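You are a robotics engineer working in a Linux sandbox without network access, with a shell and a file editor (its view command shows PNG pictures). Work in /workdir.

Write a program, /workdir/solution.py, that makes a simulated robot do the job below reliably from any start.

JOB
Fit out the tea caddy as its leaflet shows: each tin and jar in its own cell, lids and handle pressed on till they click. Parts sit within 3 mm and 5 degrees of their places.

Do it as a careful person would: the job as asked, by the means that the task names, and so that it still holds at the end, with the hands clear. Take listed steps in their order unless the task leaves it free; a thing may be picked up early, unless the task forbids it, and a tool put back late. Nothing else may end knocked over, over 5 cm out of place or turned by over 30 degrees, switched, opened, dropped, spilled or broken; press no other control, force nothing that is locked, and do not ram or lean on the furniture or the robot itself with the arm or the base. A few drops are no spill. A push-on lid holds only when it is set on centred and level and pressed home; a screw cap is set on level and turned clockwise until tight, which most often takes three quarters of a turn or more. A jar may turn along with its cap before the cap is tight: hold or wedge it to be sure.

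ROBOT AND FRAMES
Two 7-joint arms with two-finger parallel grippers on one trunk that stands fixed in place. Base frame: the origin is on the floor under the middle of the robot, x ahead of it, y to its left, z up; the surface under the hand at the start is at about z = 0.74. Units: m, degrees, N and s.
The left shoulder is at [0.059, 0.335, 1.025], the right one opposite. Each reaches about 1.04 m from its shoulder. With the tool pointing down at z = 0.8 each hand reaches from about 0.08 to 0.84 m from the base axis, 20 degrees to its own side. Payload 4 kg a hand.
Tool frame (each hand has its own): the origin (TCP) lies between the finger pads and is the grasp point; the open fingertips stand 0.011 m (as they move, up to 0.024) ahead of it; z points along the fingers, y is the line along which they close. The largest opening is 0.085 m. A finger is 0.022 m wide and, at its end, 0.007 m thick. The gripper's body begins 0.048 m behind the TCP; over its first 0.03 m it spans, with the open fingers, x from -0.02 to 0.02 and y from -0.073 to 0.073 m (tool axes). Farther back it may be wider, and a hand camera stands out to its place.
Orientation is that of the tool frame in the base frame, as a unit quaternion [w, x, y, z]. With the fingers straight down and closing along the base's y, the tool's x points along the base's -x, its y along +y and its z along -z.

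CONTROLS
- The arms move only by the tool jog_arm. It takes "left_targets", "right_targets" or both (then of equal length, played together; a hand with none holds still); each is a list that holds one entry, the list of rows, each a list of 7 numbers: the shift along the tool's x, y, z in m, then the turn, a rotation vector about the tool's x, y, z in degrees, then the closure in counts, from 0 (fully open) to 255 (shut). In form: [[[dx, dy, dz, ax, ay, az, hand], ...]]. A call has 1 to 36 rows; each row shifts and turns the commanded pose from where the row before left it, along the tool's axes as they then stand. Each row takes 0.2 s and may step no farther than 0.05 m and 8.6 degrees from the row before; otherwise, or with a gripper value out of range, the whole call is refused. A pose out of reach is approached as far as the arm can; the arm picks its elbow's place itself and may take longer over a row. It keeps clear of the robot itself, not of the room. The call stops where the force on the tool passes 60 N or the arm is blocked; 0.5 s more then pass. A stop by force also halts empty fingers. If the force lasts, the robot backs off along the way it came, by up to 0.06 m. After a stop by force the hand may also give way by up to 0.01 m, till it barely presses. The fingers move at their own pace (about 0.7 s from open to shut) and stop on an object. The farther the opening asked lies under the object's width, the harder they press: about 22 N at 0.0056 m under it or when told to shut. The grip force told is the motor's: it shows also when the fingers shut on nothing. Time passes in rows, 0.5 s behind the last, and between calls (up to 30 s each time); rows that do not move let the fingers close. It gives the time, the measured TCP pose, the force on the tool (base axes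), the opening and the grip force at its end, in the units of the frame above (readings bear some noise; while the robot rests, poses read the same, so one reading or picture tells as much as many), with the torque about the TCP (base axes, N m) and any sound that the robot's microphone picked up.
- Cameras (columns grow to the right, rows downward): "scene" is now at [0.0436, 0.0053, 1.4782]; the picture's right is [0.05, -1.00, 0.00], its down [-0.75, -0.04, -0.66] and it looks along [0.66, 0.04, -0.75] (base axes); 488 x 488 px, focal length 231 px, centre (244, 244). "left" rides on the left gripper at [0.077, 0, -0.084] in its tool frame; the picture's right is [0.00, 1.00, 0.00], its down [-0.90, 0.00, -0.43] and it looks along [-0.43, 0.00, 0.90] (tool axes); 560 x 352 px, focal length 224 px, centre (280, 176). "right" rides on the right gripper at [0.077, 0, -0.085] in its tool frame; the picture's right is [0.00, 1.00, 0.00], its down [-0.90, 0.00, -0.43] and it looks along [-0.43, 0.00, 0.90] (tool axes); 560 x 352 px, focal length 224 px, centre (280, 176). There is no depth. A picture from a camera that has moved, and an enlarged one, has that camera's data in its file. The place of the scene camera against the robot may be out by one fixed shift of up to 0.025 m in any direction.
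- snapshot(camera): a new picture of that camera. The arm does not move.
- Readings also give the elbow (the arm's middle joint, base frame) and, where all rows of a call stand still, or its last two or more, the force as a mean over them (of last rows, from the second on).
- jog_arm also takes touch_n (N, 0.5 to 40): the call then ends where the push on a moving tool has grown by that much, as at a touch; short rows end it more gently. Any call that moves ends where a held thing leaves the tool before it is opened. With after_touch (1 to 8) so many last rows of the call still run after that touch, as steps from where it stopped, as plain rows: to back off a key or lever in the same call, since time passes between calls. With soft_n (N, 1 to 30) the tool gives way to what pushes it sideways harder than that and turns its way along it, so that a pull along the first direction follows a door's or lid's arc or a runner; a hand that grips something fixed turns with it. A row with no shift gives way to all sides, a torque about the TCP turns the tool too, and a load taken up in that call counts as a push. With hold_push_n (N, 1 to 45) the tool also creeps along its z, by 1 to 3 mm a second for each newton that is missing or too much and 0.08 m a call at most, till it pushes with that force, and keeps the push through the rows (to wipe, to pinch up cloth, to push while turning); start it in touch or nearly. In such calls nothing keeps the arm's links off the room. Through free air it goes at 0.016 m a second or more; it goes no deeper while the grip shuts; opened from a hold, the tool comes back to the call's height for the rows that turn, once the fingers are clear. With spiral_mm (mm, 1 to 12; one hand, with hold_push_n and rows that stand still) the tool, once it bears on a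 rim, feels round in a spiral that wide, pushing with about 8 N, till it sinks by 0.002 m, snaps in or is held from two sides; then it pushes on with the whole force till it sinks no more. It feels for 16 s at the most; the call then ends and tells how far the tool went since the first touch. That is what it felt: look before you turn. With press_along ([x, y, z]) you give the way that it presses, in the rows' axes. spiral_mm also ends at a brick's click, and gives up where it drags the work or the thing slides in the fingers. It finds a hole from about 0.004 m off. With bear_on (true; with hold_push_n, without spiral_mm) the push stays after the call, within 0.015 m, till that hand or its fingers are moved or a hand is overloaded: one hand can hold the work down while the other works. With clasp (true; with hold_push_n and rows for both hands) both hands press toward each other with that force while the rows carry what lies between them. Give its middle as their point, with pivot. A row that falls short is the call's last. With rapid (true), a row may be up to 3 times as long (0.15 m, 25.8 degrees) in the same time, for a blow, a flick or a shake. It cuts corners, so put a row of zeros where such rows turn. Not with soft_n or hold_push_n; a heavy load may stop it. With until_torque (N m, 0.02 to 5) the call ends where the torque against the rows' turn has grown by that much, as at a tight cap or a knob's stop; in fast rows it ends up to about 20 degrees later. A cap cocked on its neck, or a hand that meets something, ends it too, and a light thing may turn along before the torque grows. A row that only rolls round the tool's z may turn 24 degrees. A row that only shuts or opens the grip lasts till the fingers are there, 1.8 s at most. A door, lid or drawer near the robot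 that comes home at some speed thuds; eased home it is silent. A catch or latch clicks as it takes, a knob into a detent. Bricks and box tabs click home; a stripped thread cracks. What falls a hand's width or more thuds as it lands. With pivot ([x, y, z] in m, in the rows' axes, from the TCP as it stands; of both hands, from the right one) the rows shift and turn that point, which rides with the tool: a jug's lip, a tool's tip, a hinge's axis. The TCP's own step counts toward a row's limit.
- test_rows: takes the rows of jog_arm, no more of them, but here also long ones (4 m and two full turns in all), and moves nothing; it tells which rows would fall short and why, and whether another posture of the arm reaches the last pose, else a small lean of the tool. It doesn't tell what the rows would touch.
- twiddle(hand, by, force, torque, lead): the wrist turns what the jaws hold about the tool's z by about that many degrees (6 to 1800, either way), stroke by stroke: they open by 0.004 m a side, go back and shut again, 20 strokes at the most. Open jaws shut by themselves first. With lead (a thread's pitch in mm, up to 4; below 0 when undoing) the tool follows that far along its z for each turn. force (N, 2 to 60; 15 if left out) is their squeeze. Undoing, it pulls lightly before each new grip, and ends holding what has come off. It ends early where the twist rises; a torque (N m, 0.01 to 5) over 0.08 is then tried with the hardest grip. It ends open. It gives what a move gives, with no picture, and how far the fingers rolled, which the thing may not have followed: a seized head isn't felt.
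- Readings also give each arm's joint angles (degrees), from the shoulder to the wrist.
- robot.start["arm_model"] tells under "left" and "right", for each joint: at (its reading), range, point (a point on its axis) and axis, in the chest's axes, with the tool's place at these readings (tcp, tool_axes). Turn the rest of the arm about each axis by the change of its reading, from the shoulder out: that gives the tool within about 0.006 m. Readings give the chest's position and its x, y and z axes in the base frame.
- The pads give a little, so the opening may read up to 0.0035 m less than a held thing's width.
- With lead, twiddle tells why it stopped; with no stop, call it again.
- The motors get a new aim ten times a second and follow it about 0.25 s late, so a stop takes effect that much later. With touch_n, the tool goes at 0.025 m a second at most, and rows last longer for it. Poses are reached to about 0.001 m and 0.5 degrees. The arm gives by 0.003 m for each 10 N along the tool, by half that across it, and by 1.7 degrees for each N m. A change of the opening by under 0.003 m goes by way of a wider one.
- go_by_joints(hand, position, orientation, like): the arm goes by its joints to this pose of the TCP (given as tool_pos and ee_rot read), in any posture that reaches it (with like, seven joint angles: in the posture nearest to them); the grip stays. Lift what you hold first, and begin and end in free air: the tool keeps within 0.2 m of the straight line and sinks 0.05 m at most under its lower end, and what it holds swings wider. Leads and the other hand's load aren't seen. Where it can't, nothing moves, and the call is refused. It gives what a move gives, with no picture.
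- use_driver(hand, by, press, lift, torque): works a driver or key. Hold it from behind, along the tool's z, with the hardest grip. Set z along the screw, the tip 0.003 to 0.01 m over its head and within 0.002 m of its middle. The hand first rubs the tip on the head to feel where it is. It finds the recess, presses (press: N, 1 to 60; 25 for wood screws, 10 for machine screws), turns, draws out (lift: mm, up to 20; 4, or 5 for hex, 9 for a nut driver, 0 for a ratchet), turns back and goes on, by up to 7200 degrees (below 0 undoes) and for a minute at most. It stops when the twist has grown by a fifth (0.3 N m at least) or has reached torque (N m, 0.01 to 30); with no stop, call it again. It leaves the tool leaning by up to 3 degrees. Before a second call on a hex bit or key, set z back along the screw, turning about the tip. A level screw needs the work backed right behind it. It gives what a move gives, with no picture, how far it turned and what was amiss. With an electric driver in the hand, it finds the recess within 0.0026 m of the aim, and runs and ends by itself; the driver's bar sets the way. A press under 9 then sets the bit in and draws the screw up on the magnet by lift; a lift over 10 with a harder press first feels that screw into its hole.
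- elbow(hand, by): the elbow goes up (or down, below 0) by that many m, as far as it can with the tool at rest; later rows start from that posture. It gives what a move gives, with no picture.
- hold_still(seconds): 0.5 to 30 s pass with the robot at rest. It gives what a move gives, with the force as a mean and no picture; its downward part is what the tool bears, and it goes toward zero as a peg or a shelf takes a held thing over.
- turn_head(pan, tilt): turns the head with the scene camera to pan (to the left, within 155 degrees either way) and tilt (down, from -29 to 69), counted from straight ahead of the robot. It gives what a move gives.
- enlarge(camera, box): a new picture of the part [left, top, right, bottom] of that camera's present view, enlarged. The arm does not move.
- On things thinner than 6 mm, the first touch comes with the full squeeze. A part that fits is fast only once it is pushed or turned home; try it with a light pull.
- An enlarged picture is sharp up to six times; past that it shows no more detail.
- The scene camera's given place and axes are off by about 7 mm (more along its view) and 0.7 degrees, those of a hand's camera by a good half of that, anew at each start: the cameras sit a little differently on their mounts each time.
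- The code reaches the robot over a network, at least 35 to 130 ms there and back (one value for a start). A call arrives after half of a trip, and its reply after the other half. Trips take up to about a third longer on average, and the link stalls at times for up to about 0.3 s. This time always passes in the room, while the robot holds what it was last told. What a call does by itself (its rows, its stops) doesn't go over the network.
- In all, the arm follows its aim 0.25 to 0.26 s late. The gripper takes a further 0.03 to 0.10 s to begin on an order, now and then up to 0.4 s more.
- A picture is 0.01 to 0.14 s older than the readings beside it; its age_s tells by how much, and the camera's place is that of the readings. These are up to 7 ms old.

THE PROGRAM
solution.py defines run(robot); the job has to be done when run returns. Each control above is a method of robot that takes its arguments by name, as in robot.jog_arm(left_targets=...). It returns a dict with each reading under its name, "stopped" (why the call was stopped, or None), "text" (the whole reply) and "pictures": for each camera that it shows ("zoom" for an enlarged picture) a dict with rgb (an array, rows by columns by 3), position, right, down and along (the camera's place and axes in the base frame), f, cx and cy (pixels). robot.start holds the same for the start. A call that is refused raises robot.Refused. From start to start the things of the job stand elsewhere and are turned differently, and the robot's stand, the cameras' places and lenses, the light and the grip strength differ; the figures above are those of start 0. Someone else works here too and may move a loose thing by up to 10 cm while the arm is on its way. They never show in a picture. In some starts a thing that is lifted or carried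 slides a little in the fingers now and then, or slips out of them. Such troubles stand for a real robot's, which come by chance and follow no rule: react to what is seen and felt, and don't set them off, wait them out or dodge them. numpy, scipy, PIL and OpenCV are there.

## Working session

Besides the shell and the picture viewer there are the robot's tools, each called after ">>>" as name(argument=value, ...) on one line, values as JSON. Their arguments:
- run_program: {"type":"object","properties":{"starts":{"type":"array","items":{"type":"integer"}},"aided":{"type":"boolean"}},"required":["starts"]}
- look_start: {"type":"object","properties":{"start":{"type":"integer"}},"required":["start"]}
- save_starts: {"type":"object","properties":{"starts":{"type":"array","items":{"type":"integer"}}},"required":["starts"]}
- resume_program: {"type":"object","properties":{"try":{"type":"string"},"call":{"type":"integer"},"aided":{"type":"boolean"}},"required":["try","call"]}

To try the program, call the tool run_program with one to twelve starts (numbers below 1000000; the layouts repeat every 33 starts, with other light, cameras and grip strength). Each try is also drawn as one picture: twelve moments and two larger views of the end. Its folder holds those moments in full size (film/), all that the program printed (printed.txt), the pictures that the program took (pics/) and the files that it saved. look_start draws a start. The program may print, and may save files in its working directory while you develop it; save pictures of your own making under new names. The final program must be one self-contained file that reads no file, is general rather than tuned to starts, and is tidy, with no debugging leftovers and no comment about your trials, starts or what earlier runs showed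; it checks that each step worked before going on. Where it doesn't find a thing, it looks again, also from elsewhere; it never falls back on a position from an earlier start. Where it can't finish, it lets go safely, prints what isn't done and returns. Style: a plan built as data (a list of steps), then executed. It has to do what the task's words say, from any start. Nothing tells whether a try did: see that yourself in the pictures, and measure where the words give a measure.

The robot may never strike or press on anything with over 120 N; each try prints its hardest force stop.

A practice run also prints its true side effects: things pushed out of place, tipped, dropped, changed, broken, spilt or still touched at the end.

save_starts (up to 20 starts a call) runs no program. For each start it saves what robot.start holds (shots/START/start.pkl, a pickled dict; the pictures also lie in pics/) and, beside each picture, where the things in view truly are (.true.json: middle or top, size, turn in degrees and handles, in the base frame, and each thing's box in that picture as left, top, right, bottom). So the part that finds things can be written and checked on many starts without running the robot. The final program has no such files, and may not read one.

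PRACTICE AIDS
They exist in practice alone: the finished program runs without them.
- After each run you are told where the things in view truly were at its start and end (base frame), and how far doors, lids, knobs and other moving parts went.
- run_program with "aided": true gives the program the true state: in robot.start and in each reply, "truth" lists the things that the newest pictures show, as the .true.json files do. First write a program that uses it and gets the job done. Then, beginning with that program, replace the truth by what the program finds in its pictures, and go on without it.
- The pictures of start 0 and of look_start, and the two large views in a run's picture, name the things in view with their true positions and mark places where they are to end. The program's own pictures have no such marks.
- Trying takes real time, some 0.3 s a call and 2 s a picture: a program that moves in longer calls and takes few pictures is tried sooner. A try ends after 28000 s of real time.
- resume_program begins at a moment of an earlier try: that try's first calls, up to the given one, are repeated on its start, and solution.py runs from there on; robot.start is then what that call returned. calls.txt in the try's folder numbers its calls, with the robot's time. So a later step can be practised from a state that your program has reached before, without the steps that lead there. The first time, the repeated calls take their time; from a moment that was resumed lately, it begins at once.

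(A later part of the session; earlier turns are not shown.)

```bash
cd /workdir && ls && ls -d */ && wc -l src/*.py && cat src/70_steps.py
```

```text
bench.py
cl.sh
dev
dl.sh
exp
fl.sh
ft.py
holds.py
judge.py
lib.py
log.txt
mk.sh
mont.py
off.py
old
pics
res.py
runs
shots
show.py
sl.sh
solution.py
src
st.sh
start0
sub.py
t1.py
t10.py
t11.py
t12.py
t13.py
t14.py
t15.py
t16.py
t17.py
t18.py
t19.py
t2.py
t20.py
t21.py
t22.py
t23.py
t24.py
t25.py
t26.py
t27.py
t28.py
t29.py
t3.py
t30.py
t31.py
t32.py
t33.py
t34.py
t35.py
t36.py
t37.py
t38.py
t39.py
t4.py
t40.py
t41.py
t42.py
t43.py
t44.py
t45.py
t46.py
t47.py
t48.py
t49.py
t5.py
t50.py
t51.py
t52.py
t53.py
t54.py
t55.py
t56.py
t57.py
t58.py
t59.py
t6.py
t60.py
t61.py
t62.py
t7.py
t8.py
t9.py
tab.py
tr.py
v
dev/
exp/
old/
pics/
runs/
shots/
src/
start0/
v/
    17 src/00_head.py
   169 src/10_geometry.py
   182 src/20_things.py
   342 src/30_vision.py
   248 src/40_robot.py
   532 src/50_world.py
   255 src/60_grasps.py
   154 src/65_hands.py
   214 src/70_steps.py
  2113 total


# ---------------------------------------------------------------- the job

@dataclass(eq=False)
class Step:
    part: str
    place: np.ndarray   # the part's frame in the caddy's
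    onto: str = ""      # the tin that a lid goes on

    def __str__(self):
        return f"{self.part} on the {self.onto}" if self.onto else self.part


TEAS, PANTRY = ("black tea", "green tea", "mint tea", "lemon tea"), ("coffee", "cocoa", "sugar", "honey")
COLUMNS, BACK_ROW, FRONT_ROW = (np.arange(4) - 1.5) * CELL_PITCH, CELL_PITCH / 2, -CELL_PITCH / 2
LID_SEAT, HANDLE_SEAT = 0.082, 0.023

PLAN = [
    *(Step("short divider", upright((x, 0, CADDY_FLOOR), 90)) for x in (-CELL_PITCH, 0, CELL_PITCH)),
    Step("long divider", upright((0, 0, CADDY_FLOOR))),
    *(Step(tea, upright((x, BACK_ROW, CADDY_FLOOR))) for tea, x in zip(TEAS, COLUMNS)),
    *(Step("lid", upright((x, BACK_ROW, LID_SEAT)), tea) for tea, x in zip(TEAS, COLUMNS)),
    *(Step(jar, upright((x, FRONT_ROW, CADDY_FLOOR))) for jar, x in zip(PANTRY, COLUMNS)),
    Step("handle", upright((0, 0, HANDLE_SEAT))),
]
ATTEMPTS = 8            # at any one step
CENTRED = 0.0008        # a round part is let go of this near to its cell's middle
OFF_CENTRE = 0.0021     # and is centred again where it is seen farther off than this
OFF_PLACE = 0.003       # the same, after several attempts or once the handle is in the way
RISEN = 0.005           # a flat part that is seen this far over its seat is set in again


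class Fitter:
    """Carries out the steps."""

    def __init__(self, robot):
        self.rig = Rig(robot)
        self.world = World(self.rig)
        self.handler = Handler(self.world)
        self.done = {}      # the steps that are done, with the part that each has left in the caddy
        self.attempts = Counter()

    def pending(self):
        return [step for step in PLAN if step not in self.done]

    def base(self, step):
        """The thing that the step's part goes into or onto."""
        return next((thing for thing in self.world.seated if thing.name == step.onto), self.world.caddy)

    def goal(self, step):
        goal = self.world.caddy.frame @ step.place
        return shifted(goal, (self.base(step).middle - goal[:3, 3]) * (1, 1, 0)) if step.onto else goal

    def carry_out(self, step):
        arm = self.handler.fetch(step.part, self.goal(step))
        self.insert(arm, step)
        self.inspect(arm)

    def take_stock(self, arm):
        """Notes where the hand has stopped, and whether it has lost its load."""
        arm.aim = arm.pose
        if arm.held and arm.empty:
            self.world.lost.append(arm.held)
            arm.held = None
            arm.grip(arm.read("grip_width") + 0.007)

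    def recover(self):
        """Takes the hands out of the way, and sees where everything is now. A hold that keeps failing is given up."""
        for arm in self.rig.arms:
            self.take_stock(arm)
            arm.mishaps += 1
            if arm.held and arm.mishaps % 2 == 0:
                self.handler.abandon(arm)
        self.world.search()

    def withdraw(self):
        """Sets down what is still held, on a free spot or else straight below, and takes the hands clear."""
        actions = (self.handler.abandon, self.handler.let_down, self.world.park)
        for arm, action in itertools.product(self.rig.arms, actions):
            try:
                self.take_stock(arm)
                if arm.held or action == self.world.park:
                    action(arm)
            except Trouble as trouble:
                print(trouble)

    # ---- setting in

    def insert(self, arm, step):
        thing, goal = arm.held, self.goal(step)
        self.rig.sounds.clear()
        in_cell = not thing.flat and not step.onto and norm((thing.frame - goal)[:3, 3]) < 0.008
        if not in_cell and not self.bring_home(arm, step):
            raise Trouble(f"the {thing.name} does not go home")
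        if not thing.flat:
            self.centre(arm, self.world.caddy.frame @ step.place)
        if step.onto:
            self.base(step).kind, self.done[step] = LIDDED_TIN, None
        else:
            thing.frame, self.done[step] = self.goal(step), thing
            self.world.seated.append(thing)
        self.handler.release(arm)

    def bring_home(self, arm, step):
        """Carries the held part over its place, lines it up and pushes it in. Tells whether it is home."""
        entry = HANDLING[arm.held.kind].entry
        tool = self.handler.tool_for(arm, self.goal(step))
        self.world.travel(arm, arm.drawn_in(shifted(tool, UP * (entry + 0.07))))
        tool = self.line_up(arm, step, tool, check_base=bool(step.onto))
        for failures in range(4):
            self.world.travel(arm, shifted(tool, UP * (entry + 0.012)))
            tool = self.line_up(arm, step, tool, closely=failures > 1)
            arm.way_out = [shifted(tool, UP * (entry + 0.012))]
            if self.enter(arm, tool) and self.press(arm, tool):
                return True
        return False

    def line_up(self, arm, step, tool, check_base=False, closely=False):
        """Looks at the place and at the held part. Gives the tool's pose at which the part is home."""
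        world = self.world
        pictures = [self.rig.look(arm, world.caddy.solids.wire)]
        if not world.measure(world.caddy, pictures):
            pictures = [self.rig.look(None, world.caddy.solids.wire)]
            world.check_caddy(pictures)
        if check_base and world.measure(self.base(step), pictures) is False:
            raise Trouble(f"the {step.onto} is not in its cell")
        self.handler.check_hold(arm, closely)
        return self.handler.tool_for(arm, self.goal(step), tool)

    @staticmethod
    def enter(arm, tool):
        """Feels the held part into its opening. Tells whether it is in."""
        entry = HANDLING[arm.held.kind].entry
        guided = tool[2, 3] + min(entry, CADDY_RIM - CADDY_FLOOR) - 0.005
        for _ in range(2):
            arm.move(shifted(tool, UP * (entry + 0.004)), 0.01)
        while arm.pose[2, 3] > guided and arm.lower(guided - 0.002, 2):
            stuck = arm.pose[2, 3]
            if stuck > guided:
                arm.rummage(0.002)
            if arm.pose[2, 3] > max(guided, stuck - 0.002):
                return False
        return True

    def press(self, arm, tool):
        """Pushes the held part to the end of its way. Tells whether it is home."""
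        handling, seat = HANDLING[arm.held.kind], tool[2, 3]
        for force in (handling.force, 1.5 * handling.force):
            arm.lower(seat - 0.015, force)
            if self.rig.clicks() if handling.clicks else abs(arm.pose[2, 3] - seat) < 0.003:
                return True
        return False

    @staticmethod
    def centre(arm, place):
        """Shifts a round part, just off the floor, to the middle of its cell."""
        tool = shifted(arm.pose, (place - arm.held.frame)[:3, 3] * (1, 1, 0) + UP * 0.001)
        for _ in range(5):
            if norm((place - arm.held.frame)[:2, 3]) > CENTRED:
                arm.move(tool)

    # ---- checking

    def inspect(self, arm):
        """Measures the parts in the caddy. The steps of those that sit badly in two views are to be done again."""
        world, steps = self.world, [step for step in PLAN if self.done.get(step)]
        covered = [step for step in steps if self.done[step].flat and step.part != steps[-1].part]
        misses = {step: [] for step in reversed(steps) if step not in covered}
        for choice in range(2):
            if not misses:
                break
            pictures = world.view_caddy(arm, choice)
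            world.check_caddy(pictures)
            for step in list(misses):
                misses[step] += self.miss(step, pictures)
                if misses[step] and norm(np.mean(misses[step], 0)) < 1:
                    del misses[step]
        for step, seen in misses.items():
            print(f"the {step} does not sit well and is set in again")
            world.seated.remove(self.done[step])
            (world.loose if seen else world.lost).append(self.done.pop(step))

    def miss(self, step, pictures):
        """How far the step's part is off its place, in shares of what is allowed; as a list, empty if it is gone."""
        thing, goal = self.done[step], self.goal(step)
        if thing.flat:
            found = self.world.measure_in_plane(thing, pictures, goal[:3, :3])
            risen = (thing.solids.wire - apply(goal, thing.kind.solids.wire))[:, 2].max() > RISEN
            miss, thing.frame = UP * risen, thing.frame if risen else goal
        else:
            found = self.world.measure(thing, pictures)
            allowed = OFF_CENTRE if self.pending() and self.attempts[step] < 4 else OFF_PLACE
            miss = (thing.frame - goal)[:3, 3] / allowed
        return [] if found is False else [miss]


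def run(robot):
    fitter, troubled = Fitter(robot), False
    while fitter.pending() and fitter.attempts[fitter.pending()[0]] < ATTEMPTS:
        step = fitter.pending()[0]
        fitter.attempts[step] += 1
        try:
            if not fitter.world.first_scene:
                fitter.world.survey()
            elif troubled:
                fitter.recover()
            troubled = False
            fitter.carry_out(step)
        except Exception as trouble:    # whatever went wrong, the next attempt begins with a fresh look
            print(f"{step}: {trouble}")
            troubled = True
    fitter.withdraw()
    print("Not done: " + ", ".join(map(str, fitter.pending())) if fitter.pending() else "The caddy is fitted out.")
```

```bash
cd /workdir && cat off.py && ls runs | tail -15 && ls runs/* -d | tail -3 && sed -n 1,182p src/20_things.py
```

```text
# off.py: stdin lines "start cx cy yaw  8 x (x y)" in mm -> offsets from cell middles (the caddy's yaw is rounded to 1 degree)
import sys,numpy as np
X=[-88.5,-29.5,29.5,88.5]; P=np.array([(x,29.5) for x in X]+[(x,-29.5) for x in X])
for l in sys.stdin:
    v=list(map(float,l.split()))
    if not v: continue
    p=np.reshape(v[4:],(-1,2))-v[1:3]; a=np.radians(v[3]); R=np.array([[np.cos(a),-np.sin(a)],[np.sin(a),np.cos(a)]])
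    e=np.linalg.norm(p@R-P,axis=1); print(int(v[0]),e.round(1),'max',e.max().round(1))
030_start132
030_start133
030_start134
030_start135
030_start136
031_start137
031_start138
031_start139
031_start140
031_start141
031_start142
031_start143
031_start144
031_start145
031_start146
runs/031_start144
runs/031_start145
runs/031_start146


# ---------------------------------------------------------------- the things

TABLE = 0.740
TRAY_FLOOR, TRAY_RIM, TRAY_HALF = 0.005, 0.011, (0.1255, 0.147)
CADDY_FLOOR, CADDY_RIM = 0.010, 0.0418
CELL_PITCH, SOCKET_X = 0.059, 0.131
HANDLE_BAR, HANDLE_PIN = 0.135, 0.019


class Kind:
    """A shape, in a frame whose origin is the middle of its foot.

    Its edges are straight lines (start, end), level rings (centre, radius) and the outlines of
    barrels (start, end, radius). Its colour shows in the bands (height, radius) or at the spots.
    """

    def __init__(self, solids, lines=(), rings=(), barrels=(), bands=(), spots=()):
        self.solids, self.bands, self.spots = solids, bands, np.reshape(spots, (-1, 3))
        self.barrels = [(np.array(start), np.array(end), radius) for start, end, radius in barrels]
        self.height = solids.wire[:, 2].max()
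        self.fixed = [self.line(a, b) for a, b in lines]
        for centre, radius in rings:
            spokes = circle(max(12, int(radius * 2000)))
            self.fixed.append(np.hstack([centre + spokes * radius, np.cross(UP, spokes)]))

    @staticmethod
    def line(start, end):
        along = np.subtract(end, start)
        ends = spread(start, end, np.clip(norm(along) / 8, 0.003, 0.007))
        return np.hstack([(ends[1:] + ends[:-1]) / 2, np.tile(unit(along), (len(ends) - 1, 1))])

    def resting(self, rotation):
        """The frame in which it lies, turned like that, on the level with its middle over the origin."""
        middle = rotation @ UP * self.height / 2
        return pose((-middle[0], -middle[1], -(self.solids.wire @ rotation[2]).min()), rotation)

    def skin(self, eye):
        """Points at which that eye may see its colour."""
        spokes = np.array([turn(z=bearing(eye) + angle)[:, 0] for angle in range(-50, 51, 10)])
        bands = self.bands if abs(unit(eye)[2]) < 0.9 else []
        return np.vstack([self.spots] + [UP * z + spokes * radius for z, radius in bands])

    def edges(self, eye):
        """Points on the edges as they are for that eye, and the edges' directions there."""
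        parts = list(self.fixed)
        for start, end, radius in self.barrels:
            aside = np.cross(unit(end - start), eye - start)
            if norm(aside) > 2 * radius:
                near = radius / norm(aside)
                toward = np.cross(unit(aside), unit(end - start))
                for side in (-1, 1):
                    out = radius * (near * toward + side * np.sqrt(1 - near ** 2) * unit(aside))
                    parts.append(self.line(start + out, end + out))
        return np.hsplit(np.vstack(parts), 2)


@dataclass(eq=False)
class Thing:
    name: str
    kind: Kind
    frame: np.ndarray

    @property
    def middle(self):
        return apply(self.frame, UP * self.kind.height / 2)

    @property
    def solids(self):
        return self.kind.solids.moved(self.frame)

    @property
    def flat(self):
        return not self.kind.bands

    def turned_over(self):
        return replace(self, frame=self.frame @ pose(UP * self.kind.height, turn(x=180)))


def nearest_first(things, point):
    return sorted(things, key=lambda thing: norm(thing.middle - point))


def turned_kind(sections, rings, plain):
    """A round thing, from its sections (foot, top, radius), its rings (height, radius) and its plain heights."""
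    barrels = [(UP * foot, UP * top, radius) for foot, top, radius in sections]
    bands = [(z, radius) for z in plain for foot, top, radius in sections if foot < z < top]
    return Kind(join(Solids.rod(*barrel) for barrel in barrels), (), [(UP * z, r) for z, r in rings], barrels, bands)


def walls(outer, inner, rim):
    ends = [Solids.box((side * inner[0], -outer[1], 0), (side * outer[0], outer[1], rim)) for side in (-1, 1)]
    sides = [Solids.box((-outer[0], side * inner[1], 0), (outer[0], side * outer[1], rim)) for side in (-1, 1)]
    return join(ends + sides)


def caddy_kind():
    outer, inner, slot = (0.124, 0.06525), (0.1155, 0.0565), (0.0031, 0.0042)
    lines = rectangle(*outer, CADDY_RIM) + rectangle(*outer, 0.0025) + rectangle(*inner, CADDY_RIM)
    lines += [(a * [1, 1, 0], a) for a, _ in rectangle(*outer, CADDY_RIM)]
    for x, side, y in itertools.product((-CELL_PITCH, 0, CELL_PITCH), (-1, 1), (-1, 1)):
        lines.append([(x + side * slot[0], y * (inner[1] + depth), CADDY_RIM) for depth in (0, slot[1])])
    sockets = [((x, 0, 0.014), (x, 0, CADDY_RIM), 0.008) for x in (-SOCKET_X, SOCKET_X)]
    rings = [(top, radius) for _, top, _ in sockets for radius in (0.008, 0.0042)]
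    return Kind(walls(outer, inner, CADDY_RIM) + join(Solids.rod(*s) for s in sockets), lines, rings)


def divider_kind(length, notches, open_side):
    low, high = np.array([-length / 2, -0.0024, 0.0002]), np.array([length / 2, 0.0024, 0.0398])
    lines = box_edges(low, high)
    for x, side, y in itertools.product(notches, (-0.003, 0.003), (low[1], high[1])):
        lines.append([(x + side, y, z) for z in (0.02, open_side)])
    spots = list(itertools.product(np.linspace(-0.43, 0.43, 10) * length, (low[1], high[1]), (0.008, 0.02, 0.032)))
    return Kind(Solids.box(low, high), lines, spots=spots)


def handle_kind():
    bend = 0.025
    arc = [(SOCKET_X - bend + bend * np.sin(a), 0, HANDLE_BAR - bend + bend * np.cos(a))
           for a in np.linspace(0, np.pi / 2, 5)]
    way = [(0.05, 0, HANDLE_BAR), *arc, (SOCKET_X, 0, HANDLE_PIN + 0.004), (SOCKET_X, 0, HANDLE_PIN), (SOCKET_X, 0, 0)]
    radii = [0.004] * 6 + [0.0067, 0.0038]
    barrels = [((-0.042, 0, HANDLE_BAR), (0.042, 0, HANDLE_BAR), 0.0102)]
    for side in (-1, 1):
        points = np.multiply(way, (side, 1, 1))
        barrels += [*zip(points, points[1:], radii), ((side * 0.042, 0, HANDLE_BAR), points[0], 0.009)]
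    rings = [((x, 0, HANDLE_PIN + 0.002), 0.0067) for x in (-SOCKET_X, SOCKET_X)]
    spots = [circle(8)[:, ::-1] * 0.0102 + (x, 0, HANDLE_BAR) for x in np.linspace(-0.035, 0.035, 8)]
    return Kind(join(Solids.rod(*barrel) for barrel in barrels), rings=rings, barrels=barrels, spots=spots)


def tray_kind():
    outer, inner = TRAY_HALF, np.subtract(TRAY_HALF, 0.0045)
    lines = rectangle(*outer, 0.001) + rectangle(*outer, TRAY_RIM)
    lines += rectangle(*inner, TRAY_RIM) + rectangle(*inner, TRAY_FLOOR)
    return Kind(walls(outer, inner, TRAY_RIM), lines)


def leaflet_kind():
    """A board that leans back on its stand, with its printed plan; the origin lies under its upper edge."""
    face = pose((-0.0715, 0, 0.133), turn(y=-61.7))
    lines = rectangle(0.1505, 0.21, 0) + [np.add(side, (-0.1052, -0.1, 0)) for side in rectangle(0.0348, 0.0654, 0)]
    board = Solids.box((-0.15, -0.21, 0), (0.15, 0.21, -0.06)).moved(face)
    return Kind(board + Solids.box((-0.14, -0.21, 0), (0.07, 0.21, 0.002)), [apply(face, line) for line in lines])


CADDY, HANDLE, TRAY, LEAFLET = caddy_kind(), handle_kind(), tray_kind(), leaflet_kind()
CADDY_BOTTOM = Solids.box((-0.124, -0.065, -0.1), (0.124, 0.065, CADDY_FLOOR)).only([0])
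TRAY_BOTTOM = Solids.box((*np.negative(TRAY_HALF), -0.1), (*TRAY_HALF, TRAY_FLOOR)).only([0])
SHORT_DIVIDER = divider_kind(0.120, [0], 0.04)
LONG_DIVIDER = divider_kind(0.238, [-CELL_PITCH, 0, CELL_PITCH], 0)
DIVIDERS = (LONG_DIVIDER, SHORT_DIVIDER)
TIN_BODY, TIN_PLAIN = (0, 0.0713, 0.0243), (0.01, 0.016, 0.022, 0.028, 0.034, 0.047, 0.053, 0.059)
TIN = turned_kind([TIN_BODY, (0.0713, 0.083, 0.0226)],
                  [(0.0015, 0.0243), (0.0723, 0.0226), (0.083, 0.0207)], TIN_PLAIN)
LIDDED_TIN = turned_kind([TIN_BODY, (0.072, 0.0872, 0.0251)],
                         [(0.0015, 0.0243), (0.072, 0.0251), (0.0872, 0.0246)], TIN_PLAIN)
JAR = turned_kind([(0, 0.054, 0.0243), (0.054, 0.0715, 0.0211)],
                  [(0.0014, 0.0243), (0.0572, 0.0211), (0.0713, 0.0208), (0.0718, 0.0136)],
                  (0.01, 0.015, 0.02, 0.058, 0.062, 0.066))
LID = turned_kind([(0, 0.0152, 0.0251)], [(0, 0.0251), (0, 0.0223), (0.0152, 0.0246)], (0.005, 0.008, 0.011, 0.014))

# The rack holds the handle and, in slots before it, the dividers. It is given in the standing handle's frame.
RACK_TOP = 0.016
RACK = Kind(Solids.box((-0.128, 0.027, 0), (0.128, 0.055, RACK_TOP))
            + Solids.box((-0.082, 0.07, 0), (0.082, 0.2, RACK_TOP))
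            + join(Solids.rod((x, 0, 0), (x, 0, 0.02), 0.01) for x in (-SOCKET_X, SOCKET_X)))
RACK_PLACES = [("handle", HANDLE, pose()), ("long divider", LONG_DIVIDER, upright((0, 0.041, 0.001)))] + [
    ("short divider", SHORT_DIVIDER, upright((x, 0.135, 0.001), 90)) for x in (-0.06, 0, 0.06)]

# The ways in which a thing may come to rest after a fall, other than those in which it is put out.
FALLEN = {TIN: [turn(y=90)], LIDDED_TIN: [turn(y=90)], JAR: [turn(y=90)], LID: [turn(x=180), turn(y=90)],
          SHORT_DIVIDER: [turn(x=90), turn()], LONG_DIVIDER: [turn(x=90), turn()], HANDLE: [turn(x=88)]}
LEANING = {SHORT_DIVIDER: [turn(x=45)], LONG_DIVIDER: [turn(x=45)], HANDLE: [turn(x=73), turn(x=101)]}

# The colours of the things, as shares of the trays' white.
FLAT_COLOURS = {SHORT_DIVIDER: (0.8, 0.7, 0.54), LONG_DIVIDER: (0.8, 0.7, 0.54), HANDLE: (0.43, 0.28, 0.21)}
COLOURS = {"black tea": (TIN, (0.6, 0.23, 0.19)), "green tea": (TIN, (0.23, 0.36, 0.2)),
           "mint tea": (TIN, (0.22, 0.49, 0.51)), "lemon tea": (TIN, (0.69, 0.54, 0.14)),
           "coffee": (JAR, (0.32, 0.24, 0.18)), "cocoa": (JAR, (0.37, 0.25, 0.43)),
           "sugar": (JAR, (0.79, 0.78, 0.8)), "honey": (JAR, (0.76, 0.47, 0.18)), "lid": (LID, (0.54, 0.37, 0.12))}
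```

```bash
cd /workdir && cat src/65_hands.py && cat src/40_robot.py
```

```text
# ---------------------------------------------------------------- handling

class Handler:
    """Picks things up, stands them down and passes them from hand to hand."""

    def __init__(self, world):
        self.world, self.rig, self.planner = world, world.rig, Planner(world)

    def fetch(self, part, goal):
        """Gets such a part into a hand, in a hold that suits the goal. Gives that arm."""
        planner = self.planner
        for _ in range(6):
            arm = next((arm for arm in self.rig.arms if arm.held), None)
            if not arm:
                self.pick(*self.choose(part, goal))
            elif arm.held.name != part:
                self.put_aside(arm)
            elif planner.placing(arm, arm.held, goal, arm.hold, SLACK / 2):
                return arm
            elif grasp := planner.relaying(arm, arm.held, goal, arm.hold):
                self.put_down(grasp)
            elif grasp := planner.passing(arm, arm.held, goal, arm.hold):
                self.hand_over(grasp)
            else:
                self.put_aside(arm)
        raise Trouble(f"no hold on the {part} was reached that suits its place")

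    def choose(self, part, goal):
        """Which of the parts of that name to pick up, and how; or else a neighbour that may be in the way."""
        planner = self.planner
        things = nearest_first((thing for thing in self.world.loose if thing.name == part), goal[:3, 3])
        for use, thing in itertools.product((planner.placing, planner.relaying, planner.passing), things):
            if grasp := planner.choose(thing, (planner.picking, thing.frame), (use, goal)):
                return thing, grasp
        others = [other for other in self.world.loose if not other.flat and other.name != part]
        for thing in things:
            neighbours = [other for other in others if other.solids.gap(thing.solids, 0.07) < 0.07]
            for other in nearest_first(neighbours, thing.middle):
                if grasp := planner.choose(other, (planner.picking, other.frame)):
                    return other, grasp
        raise Trouble(f"no grip on the {part} is free" if things else f"no {part} is in sight")

    def pick(self, thing, grasp):
        """Grips the thing, after two looks on the way. It is drawn out with the hand's next travel."""
        world, arm, hold = self.world, grasp.arm, grasp.hold
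        world.park(arm.other)
        arm.grip(hold.opening)
        world.travel(arm, arm.drawn_in(backed(grasp.tool, 0.11)))
        near = [other for other in world.loose
                if other is thing or (norm(other.middle - thing.middle) < 0.17 and not world.in_rack(other))]
        self.check(near, self.rig.look(arm, [thing.middle], 0.2))
        grasp = (self.planner.picking(arm, thing, thing.frame, hold)
                 or self.planner.picking(arm, thing, thing.frame, hold, SLACK))
        if not grasp:
            raise Trouble(f"the grip on the {thing.name} is not free")
        relative = inv(thing.frame) @ grasp.tool
        world.travel(arm, backed(grasp.tool, 0.04))
        self.check([thing], self.rig.look(arm, thing.solids.wire))
        world.lose(thing)
        self.close_on(arm, thing, hold, thing.frame @ relative)
        world.lost.remove(thing)
        arm.way_out = [shifted(arm.aim, shift) for shift in grasp.shifts]

    def check(self, things, picture):
        if changed := self.world.check(things, [picture]):
            raise Trouble(f"the {changed[0].name} is not as it was")

    @staticmethod
    def close_on(arm, thing, hold, tool):
        """Feels its way in to the thing and grips it. Beside a thin one, the fingertips first touch the ground."""
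        arm.way_out = [backed(tool, 0.04)]
        arm.move(backed(tool, 0.03))
        if hold.depth < 0.003:
            arm.feel(backed(tool, -0.007), 3, 0.003)
            tool = backed(arm.aim, finger_tip(hold.width) - finger_tip(hold.opening))
        elif arm.feel(tool, 4):
            raise Trouble(f"the fingers met something on their way to the {thing.name}")
        arm.move(tool)
        arm.grip(0)
        if abs(arm.read("grip_width") - hold.width) > 0.003:
            arm.grip(hold.opening)
            raise Trouble(f"the fingers did not close on the {thing.name}")
        arm.held, arm.hold, arm.mishaps = thing, squared(thing, hold, inv(arm.pose) @ thing.frame), 0

    def hand_over(self, grasp):
        world, thing, giver, taker, hold = self.world, grasp.arm.held, grasp.arm, grasp.taker.arm, grasp.taker.hold
        relative = inv(grasp.tool @ giver.hold.frame) @ grasp.taker.tool
        world.park(taker)
        world.travel(giver, grasp.tool)
        taker.grip(hold.opening)
        for length, lookers in ((0.1, (giver, taker)), (0.04, (taker,))):
            world.travel(taker, backed(thing.frame @ relative, length))
            if world.measure_hold(giver, [self.rig.look(arm, thing.solids.wire) for arm in lookers]) is False:
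                raise Trouble(f"the {thing.name} is not seen in the hand")
        self.close_on(taker, thing, hold, thing.frame @ relative)
        giver.held, giver.way_out, taker.way_out = None, [backed(giver.aim, 0.1)], []
        giver.grip(giver.hold.opening)
        world.park(giver)

    def check_hold(self, arm, closely=False):
        """Sees how the held thing sits. One that is flat, held aslant or has slid is also looked at from the side."""
        thing, before = arm.held, arm.held.solids.wire
        closely = closely or thing.flat or lean(arm.hold.frame) < 140
        pictures = [self.rig.look(arm, before, 0.025)] + (self.world.view_across(arm) if closely else [])
        found = self.world.measure_hold(arm, pictures)
        if not closely and (not found or norm(thing.solids.wire - before, axis=1).max() > 0.005):
            self.check_hold(arm, True)
        elif found is False:
            raise Trouble(f"the {thing.name} is not seen in the hand")

    def tool_for(self, arm, goal, like=None):
        """The tool's pose for setting the held thing down at the goal; turned as in `like`, if that is given."""
        leeway = (SLACK / 2, None) if like is None else (SLACK, [nearest_turn(arm.held, goal, like @ arm.hold.frame)])
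        grasp = self.planner.placing(arm, arm.held, goal, arm.hold, *leeway)
        if not grasp:
            raise Trouble(f"the {arm.held.name} can't be set down in this hold")
        return grasp.tool

    def put_down(self, grasp):
        arm, spot = grasp.arm, grasp.tool @ grasp.hold.frame
        self.world.travel(arm, shifted(grasp.tool, UP * 0.025))
        self.check_hold(arm)
        tool = self.tool_for(arm, spot, grasp.tool)
        self.world.travel(arm, shifted(tool, UP * 0.008))
        arm.way_out = [shifted(tool, UP * 0.025)]
        if not arm.lower(tool[2, 3] - 0.012, 2):
            raise Trouble(f"the {arm.held.name} found no footing")
        self.world.loose.append(arm.held)
        arm.held.frame = shifted(spot, (arm.held.frame - spot)[:3, 3] * (1, 1, 0))
        self.release(arm)

    def put_aside(self, arm):
        self.put_down(self.planner.clearing(arm))

    def abandon(self, arm):
        """Gives up a hold that is not as it is thought to be, over a free spot."""
        self.world.travel(arm, shifted(self.planner.clearing(arm).tool, UP * 0.04))
        self.let_down(arm)

    def let_down(self, arm):
        """Lowers the held thing onto whatever is under it, where it will have to be looked for."""
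        arm.lower(TABLE, 3)
        self.world.lost.append(arm.held)
        self.release(arm)

    @staticmethod
    def release(arm):
        """Opens and leaves upward; or backward, where one finger lies under the thing."""
        under = abs(arm.aim[2, 1]) > 0.1
        arm.held, arm.way_out = None, [backed(arm.aim, 0.04) if under else shifted(arm.aim, UP * 0.04)]
        arm.grip(arm.hold.width + 0.007)
        arm.leave()


# ---------------------------------------------------------------- the robot

UPPER_ARM, FOREARM, WRIST = 0.4208, 0.3144, 0.3095
FULL_OPENING = 0.085
ROWS_PER_CALL = 36
SLACK = 4               # degrees by which a planned pose may be corrected past the limits it was planned in


class Trouble(Exception):
    """A step did not go as planned and has to be tried afresh."""


class NoWay(Trouble):
    """A move was not begun, as there is no way for it."""


def finger_tip(opening):
    """How far the fingertips stand ahead of the TCP."""
    return np.sqrt(0.057 ** 2 - (opening / 2 - 0.0055) ** 2) - 0.0324


@lru_cache(maxsize=None)
def gripper(opening):
    """The hand with its camera and wrist, in the tool frame."""
    half, tip = opening / 2, finger_tip(opening)

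    def link(start, end, half_width, radius):
        along = np.subtract(end, start)
        solid = Solids.box((-half_width, -radius, -radius / 2), (half_width, radius, norm(along) + radius / 2))
        return solid.moved(pose((0, *start), turn(x=-np.degrees(np.arctan2(*along)))))

    knuckle = (0.057 + 0.13 * half, -0.055 - 0.63 * half)
    finger = (Solids.box((-0.011, half, tip), (0.011, half + 0.007, tip - 0.0375))
              + Solids.box((-0.0075, half + 0.007, tip - 0.004), (0.0075, half + 0.014, tip - 0.04))
              + Solids.box((-0.0135, half + 0.004, tip - 0.037), (0.0135, half + 0.03, tip - 0.053))
              + link((half + 0.026, tip - 0.046), knuckle, 0.016, 0.007)
              + link(knuckle, (0.031, -0.085), 0.012, 0.007)
              + link((half + 0.007, tip - 0.04), (0.013, -0.077), 0.0195, 0.005))
    return (finger + finger.moved(upright((0, 0, 0), 180))
            + Solids.box((-0.02, -0.022, -0.048), (0.02, 0.022, -0.078))
            + Solids.box((-0.03, -0.042, -0.074), (0.03, 0.042, -0.098))
            + Solids.box((-0.058, -0.019, -0.078), (-0.03, 0.019, -0.116))
            + Solids.box((0.061, -0.013, -0.087), (0.097, 0.013, -0.11))
            + Solids.box((0.035, -0.045, -0.134), (0.082, 0.045, -0.163))
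            + Solids.rod((0, 0, -0.09), (0, 0, -0.15), 0.038)
            + Solids.rod((0, 0, -0.15), (0, 0, -WRIST - 0.045), 0.046))


class Arm:
    def __init__(self, rig, side):
        self.rig, self.side = rig, side
        self.sign = 1 if side == "left" else -1
        self.shoulder = np.add(rig.readings["chest position"], rig.readings["arm_model"][side]["point"][1])
        self.aim, self.closure = self.pose, 0
        self.camera = Camera(side, rig.readings["pictures"][side], self.pose, (0.005,) * 3 + (0.5,) * 3)
        self.held, self.hold, self.mishaps, self.way_out = None, None, 0, []
        self.rest = pose((0.45, 0.48 * self.sign, 1.07), tool_axes(60 * self.sign))

    def read(self, name):
        return self.rig.readings[f"{self.side}_{name}"]

    @property
    def other(self):
        return self.rig.left if self is self.rig.right else self.rig.right

    @property
    def pose(self):
        return pose(self.read("tool_pos"), Rotation.from_quat(np.roll(self.read("ee_rot"), -1)).as_matrix())

    @property
    def solids(self):
        wrist, elbow = apply(self.pose, -WRIST * UP), self.read("elbow")
        return (gripper(round(float(self.read("grip_width")), 3)).moved(self.pose)
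                + Solids.rod(self.shoulder, elbow, 0.055) + Solids.rod(elbow, wrist, 0.055))

    @property
    def empty(self):
        return self.read("grip_width") < 0.6 * self.hold.width

    def hand(self):
        """The gripper as it stands, with its load, in the tool frame."""
        fingers = gripper(round(float(self.read("grip_width")), 3))
        return fingers + self.held.kind.solids.moved(self.hold.frame) if self.held else fingers

    def joints(self, frame):
        """The joint angles for a pose with the elbow straight up, signed as for the right arm."""
        wrist = apply(frame, -WRIST * UP) - self.shoulder
        span = np.clip(norm(wrist), UPPER_ARM - FOREARM + 1e-6, UPPER_ARM + FOREARM - 1e-6)
        rise = np.degrees(np.arcsin(unit(wrist)[2]))
        at_shoulder, at_wrist = (np.degrees(np.arccos((span ** 2 + a ** 2 - b ** 2) / (2 * span * a)))
                                 for a, b in ((UPPER_ARM, FOREARM), (FOREARM, UPPER_ARM)))
        forearm = turn(z=bearing(wrist)) @ turn(y=90 - rise + at_wrist)
        hand = forearm.T @ frame[:3, :3]
        roll, bend, twist = -bearing(hand[:, 2]), np.degrees(np.arccos(np.clip(hand[2, 2], -1, 1))), bearing(hand[2])
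        return np.array([bearing(wrist), 90 - rise - at_shoulder, 0, at_shoulder + at_wrist, roll, bend, twist])

    def reaches(self, frame, slack=0):
        azimuth, _, _, elbow, roll, bend, twist = self.joints(frame)
        return min(54 - abs(elbow - 76), 95 - abs(roll), 44 - abs(bend - 64), 145 - abs(twist),
                   55 - abs(azimuth * self.sign + 15)) > -slack

    def strain(self, frame):
        """A cost that grows toward the limits of reach."""
        _, _, _, elbow, roll, bend, twist = self.joints(frame)
        return (twist / 135) ** 4 + (roll / 90) ** 4 + ((bend - 64) / 42) ** 8 + ((elbow - 76) / 52) ** 8

    def drawn_in(self, frame, pull=0.0):
        """The pose drawn toward the shoulder by that much, or by the nearest length that leaves it in reach."""
        inward = unit((self.shoulder - frame[:3, 3]) * [1, 1, 0])
        frames = [shifted(frame, inward * (pull + more / 100)) for more in sorted(range(-20, 31), key=abs)]
        return next(filter(self.reaches, frames), frames[0])

    def eye(self, frame):
        return apply(frame, self.camera.mount[:3, 3])

    def viewpoint(self, target, twist, pitch, distance):
        """A pose from which the camera looks at the target."""
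        axes = tool_axes(bearing(target - self.shoulder) + twist, pitch)
        return self.drawn_in(pose(target - axes @ apply(self.camera.mount, UP * distance), axes))

    def way_to(self, goal, step, start=None):
        """Poses on the straight way from the present aim to the goal, turning the way the wrist allows."""
        start = self.aim if start is None else start
        (heading, tilt), (end_heading, end_tilt) = heading_and_swing(start), heading_and_swing(goal)
        sweep = wrap(end_heading - heading)
        here, there = self.joints(start), self.joints(goal)
        twist = -self.sign * self.read("joint angles")[6]
        winding = (there[0] + there[6]) - (here[0] + twist + wrap(here[6] - twist))
        sweep += 360 * np.round((winding - sweep) / 360)
        count = max(norm(goal[:3, 3] - start[:3, 3]) / step, (abs(sweep) + norm(end_tilt - tilt)) / 8)
        return [pose(start[:3, 3] + share * (goal - start)[:3, 3],
                     turn(*(tilt + share * (end_tilt - tilt))) @ tool_axes(heading + share * sweep))
                for share in np.linspace(0, 1, int(count) + 2)]

    def targets(self, way):
        steps = (inv(a) @ b for a, b in zip(way, way[1:]))
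        rows = [[*step[:3, 3].tolist(), *turn_vector(step).tolist(), self.closure] for step in steps]
        return {f"{self.side}_targets": [rows]}

    def follow(self, way, **options):
        """Goes along the poses. Tells whether a touch ended the way, and keeps track of the commanded pose."""
        for first in range(0, len(way) - 1, ROWS_PER_CALL):
            part = way[first:first + ROWS_PER_CALL + 1]
            reply = self.rig.call("jog_arm", **self.targets(part), **options)
            stop, self.aim = reply["stopped"] or "", self.pose
            if self.held and self.empty:
                raise Trouble(f"the {self.held.name} slipped out of the hand")
            if any("out of reach" in key for key in reply):
                raise Trouble(f"the {self.side} arm fell short")
            if "touch_n" in options and "row's line" in stop:
                start, along = part[0][:3, 3], unit((part[-1] - part[0])[:3, 3])
                self.aim = pose(start + along * ((self.pose[:3, 3] - start) @ along), part[-1][:3, :3])
                return True
            if stop:
                raise Trouble(f"the {self.side} arm was stopped: {stop}")
            if "hold_push_n" not in options:
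                self.aim = part[-1]
        return False

    def move(self, goal, step=0.04):
        """A move through free air. What is left of the way shows how far the tracked aim is off."""
        self.follow(self.way_to(goal, step))
        self.aim = pose(goal[:3, 3] + 0.4 * (self.pose - goal)[:3, 3],
                        turn(*0.4 * turn_vector(self.pose @ inv(goal))) @ goal[:3, :3])

    def leave(self):
        """Goes what is left of the way out, which is noted wherever the hand goes in among things."""
        while self.way_out:
            self.move(self.way_out[0], 0.008)
            self.way_out.pop(0)

    def feel(self, goal, force, step=0.004):
        return self.follow(self.way_to(goal, step), touch_n=force)

    def lower(self, height, force):
        return self.feel(shifted(self.aim, UP * (height - self.aim[2, 3])), force, 0.002)

    def cross(self, goal):
        """A move of any length, by the joints where rows would run into a joint's limit."""
        way = self.way_to(goal, 0.045)
        rows = self.targets(way[:-1:len(way) // ROWS_PER_CALL + 1] + [goal])
        if len(way) > 5 and any("fall short" in key for key in self.rig.call("test_rows", **rows)):
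            self.go_by_joints(goal)
        if not np.allclose(goal, self.aim, atol=0.002):
            self.move(goal, 0.045)

    def go_by_joints(self, goal):
        """A move that ends with the elbow straight up."""
        like = self.joints(goal) * np.where(np.arange(7) % 2, 1, -self.sign)
        self.rig.call("go_by_joints", hand=self.side, position=goal[:3, 3].tolist(), like=like.tolist(),
                      orientation=np.roll(Rotation.from_matrix(goal[:3, :3]).as_quat(), 1).tolist())
        self.aim = self.pose

    def straighten_up(self):
        """Sets right an elbow that has wandered aside, or an upper arm that has come to lean backward."""
        _, slope, swivel = self.read("joint angles")[:3]
        if slope < 0 or abs(swivel) > 45:
            with suppress(NoWay):
                self.rig.call("elbow", hand=self.side, by=0.2)
                self.go_by_joints(self.aim)

    def rummage(self, radius):
        """Bears down lightly and circles outward, so that the held thing drops into its opening."""
        spiral = [turn(z=51 * k) @ (radius * (0.3 + 0.7 * k / 23), 0, 0) for k in range(24)]
        way = [self.aim] + [shifted(self.aim, shift) for shift in spiral] + [self.aim]
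        self.follow(way, hold_push_n=2, press_along=(-self.aim[2, :3]).tolist())

    def grip(self, opening):
        self.closure = int(np.interp(opening, [0, 0.0185, 0.049, 0.0686, FULL_OPENING], [255, 200, 110, 50, 0]))
        self.follow([self.aim, self.aim])


class Rig:
    """The robot with its latest readings."""

    def __init__(self, robot):
        self.robot, self.readings, self.sounds = robot, dict(robot.start), []
        self.arms = self.left, self.right = Arm(self, "left"), Arm(self, "right")
        self.head = Camera("scene", self.readings["pictures"]["scene"], pose(), (0.02,) * 3 + (0.8,) * 3)

    def call(self, control, **arguments):
        try:
            reply = getattr(self.robot, control)(**arguments)
        except self.robot.Refused as refusal:
            raise NoWay(f"{control} was refused: {refusal}")
        self.readings.update(reply)
        if reply.get("heard"):
            self.sounds.append(str(reply["heard"]))
        for arm in self.arms:
            if arm.held:
                arm.held.frame = arm.pose @ arm.hold.frame
        return reply

    def turn_head(self, pan, tilt):
        self.call("turn_head", pan=pan, tilt=tilt)
        self.head.mount = shot_frame(self.call("snapshot", camera="scene")["pictures"]["scene"])

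    def clicks(self):
        return sum(sound.count("snap") + sound.count("click") for sound in self.sounds)

    def look(self, arm, points, margin=0.01):
        """A picture by that arm's camera, or by the head's, enlarged to the points."""
        camera, carrier = (arm.camera, arm.pose) if arm else (self.head, pose())
        box = camera.box_round(apply(inv(carrier), points), margin)
        reply = self.call("enlarge", camera=camera.name, box=box) if box else self.call("snapshot", camera=camera.name)
        return Picture(*reply["pictures"].values(), camera, join(arm.solids for arm in self.arms))
```

```bash
cd /workdir && ls runs/031_start143 && ls runs/031_start143/film | head -30 && ls runs/031_start143/pics | tail -5 && cat runs/031_start143/printed.txt && cat runs/031_start137/printed.txt
```

```text
calls.txt
film
film.png
pics
printed.txt
solution.py
00_0s.png
01_29s.png
02_84s.png
03_107s.png
04_153s.png
05_196s.png
06_278s.png
07_345s.png
08_481s.png
09_599s.png
10_782s.png
11_831s.png
723_left.png
724_zoom.json
724_zoom.png
737_zoom.json
737_zoom.png
the green tea does not sit well and is set in again
handle: the grip on the handle is not free
The caddy is fitted out.
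the lemon tea does not sit well and is set in again
the mint tea does not sit well and is set in again
the black tea does not sit well and is set in again
handle: the handle does not go home
The caddy is fitted out.
```

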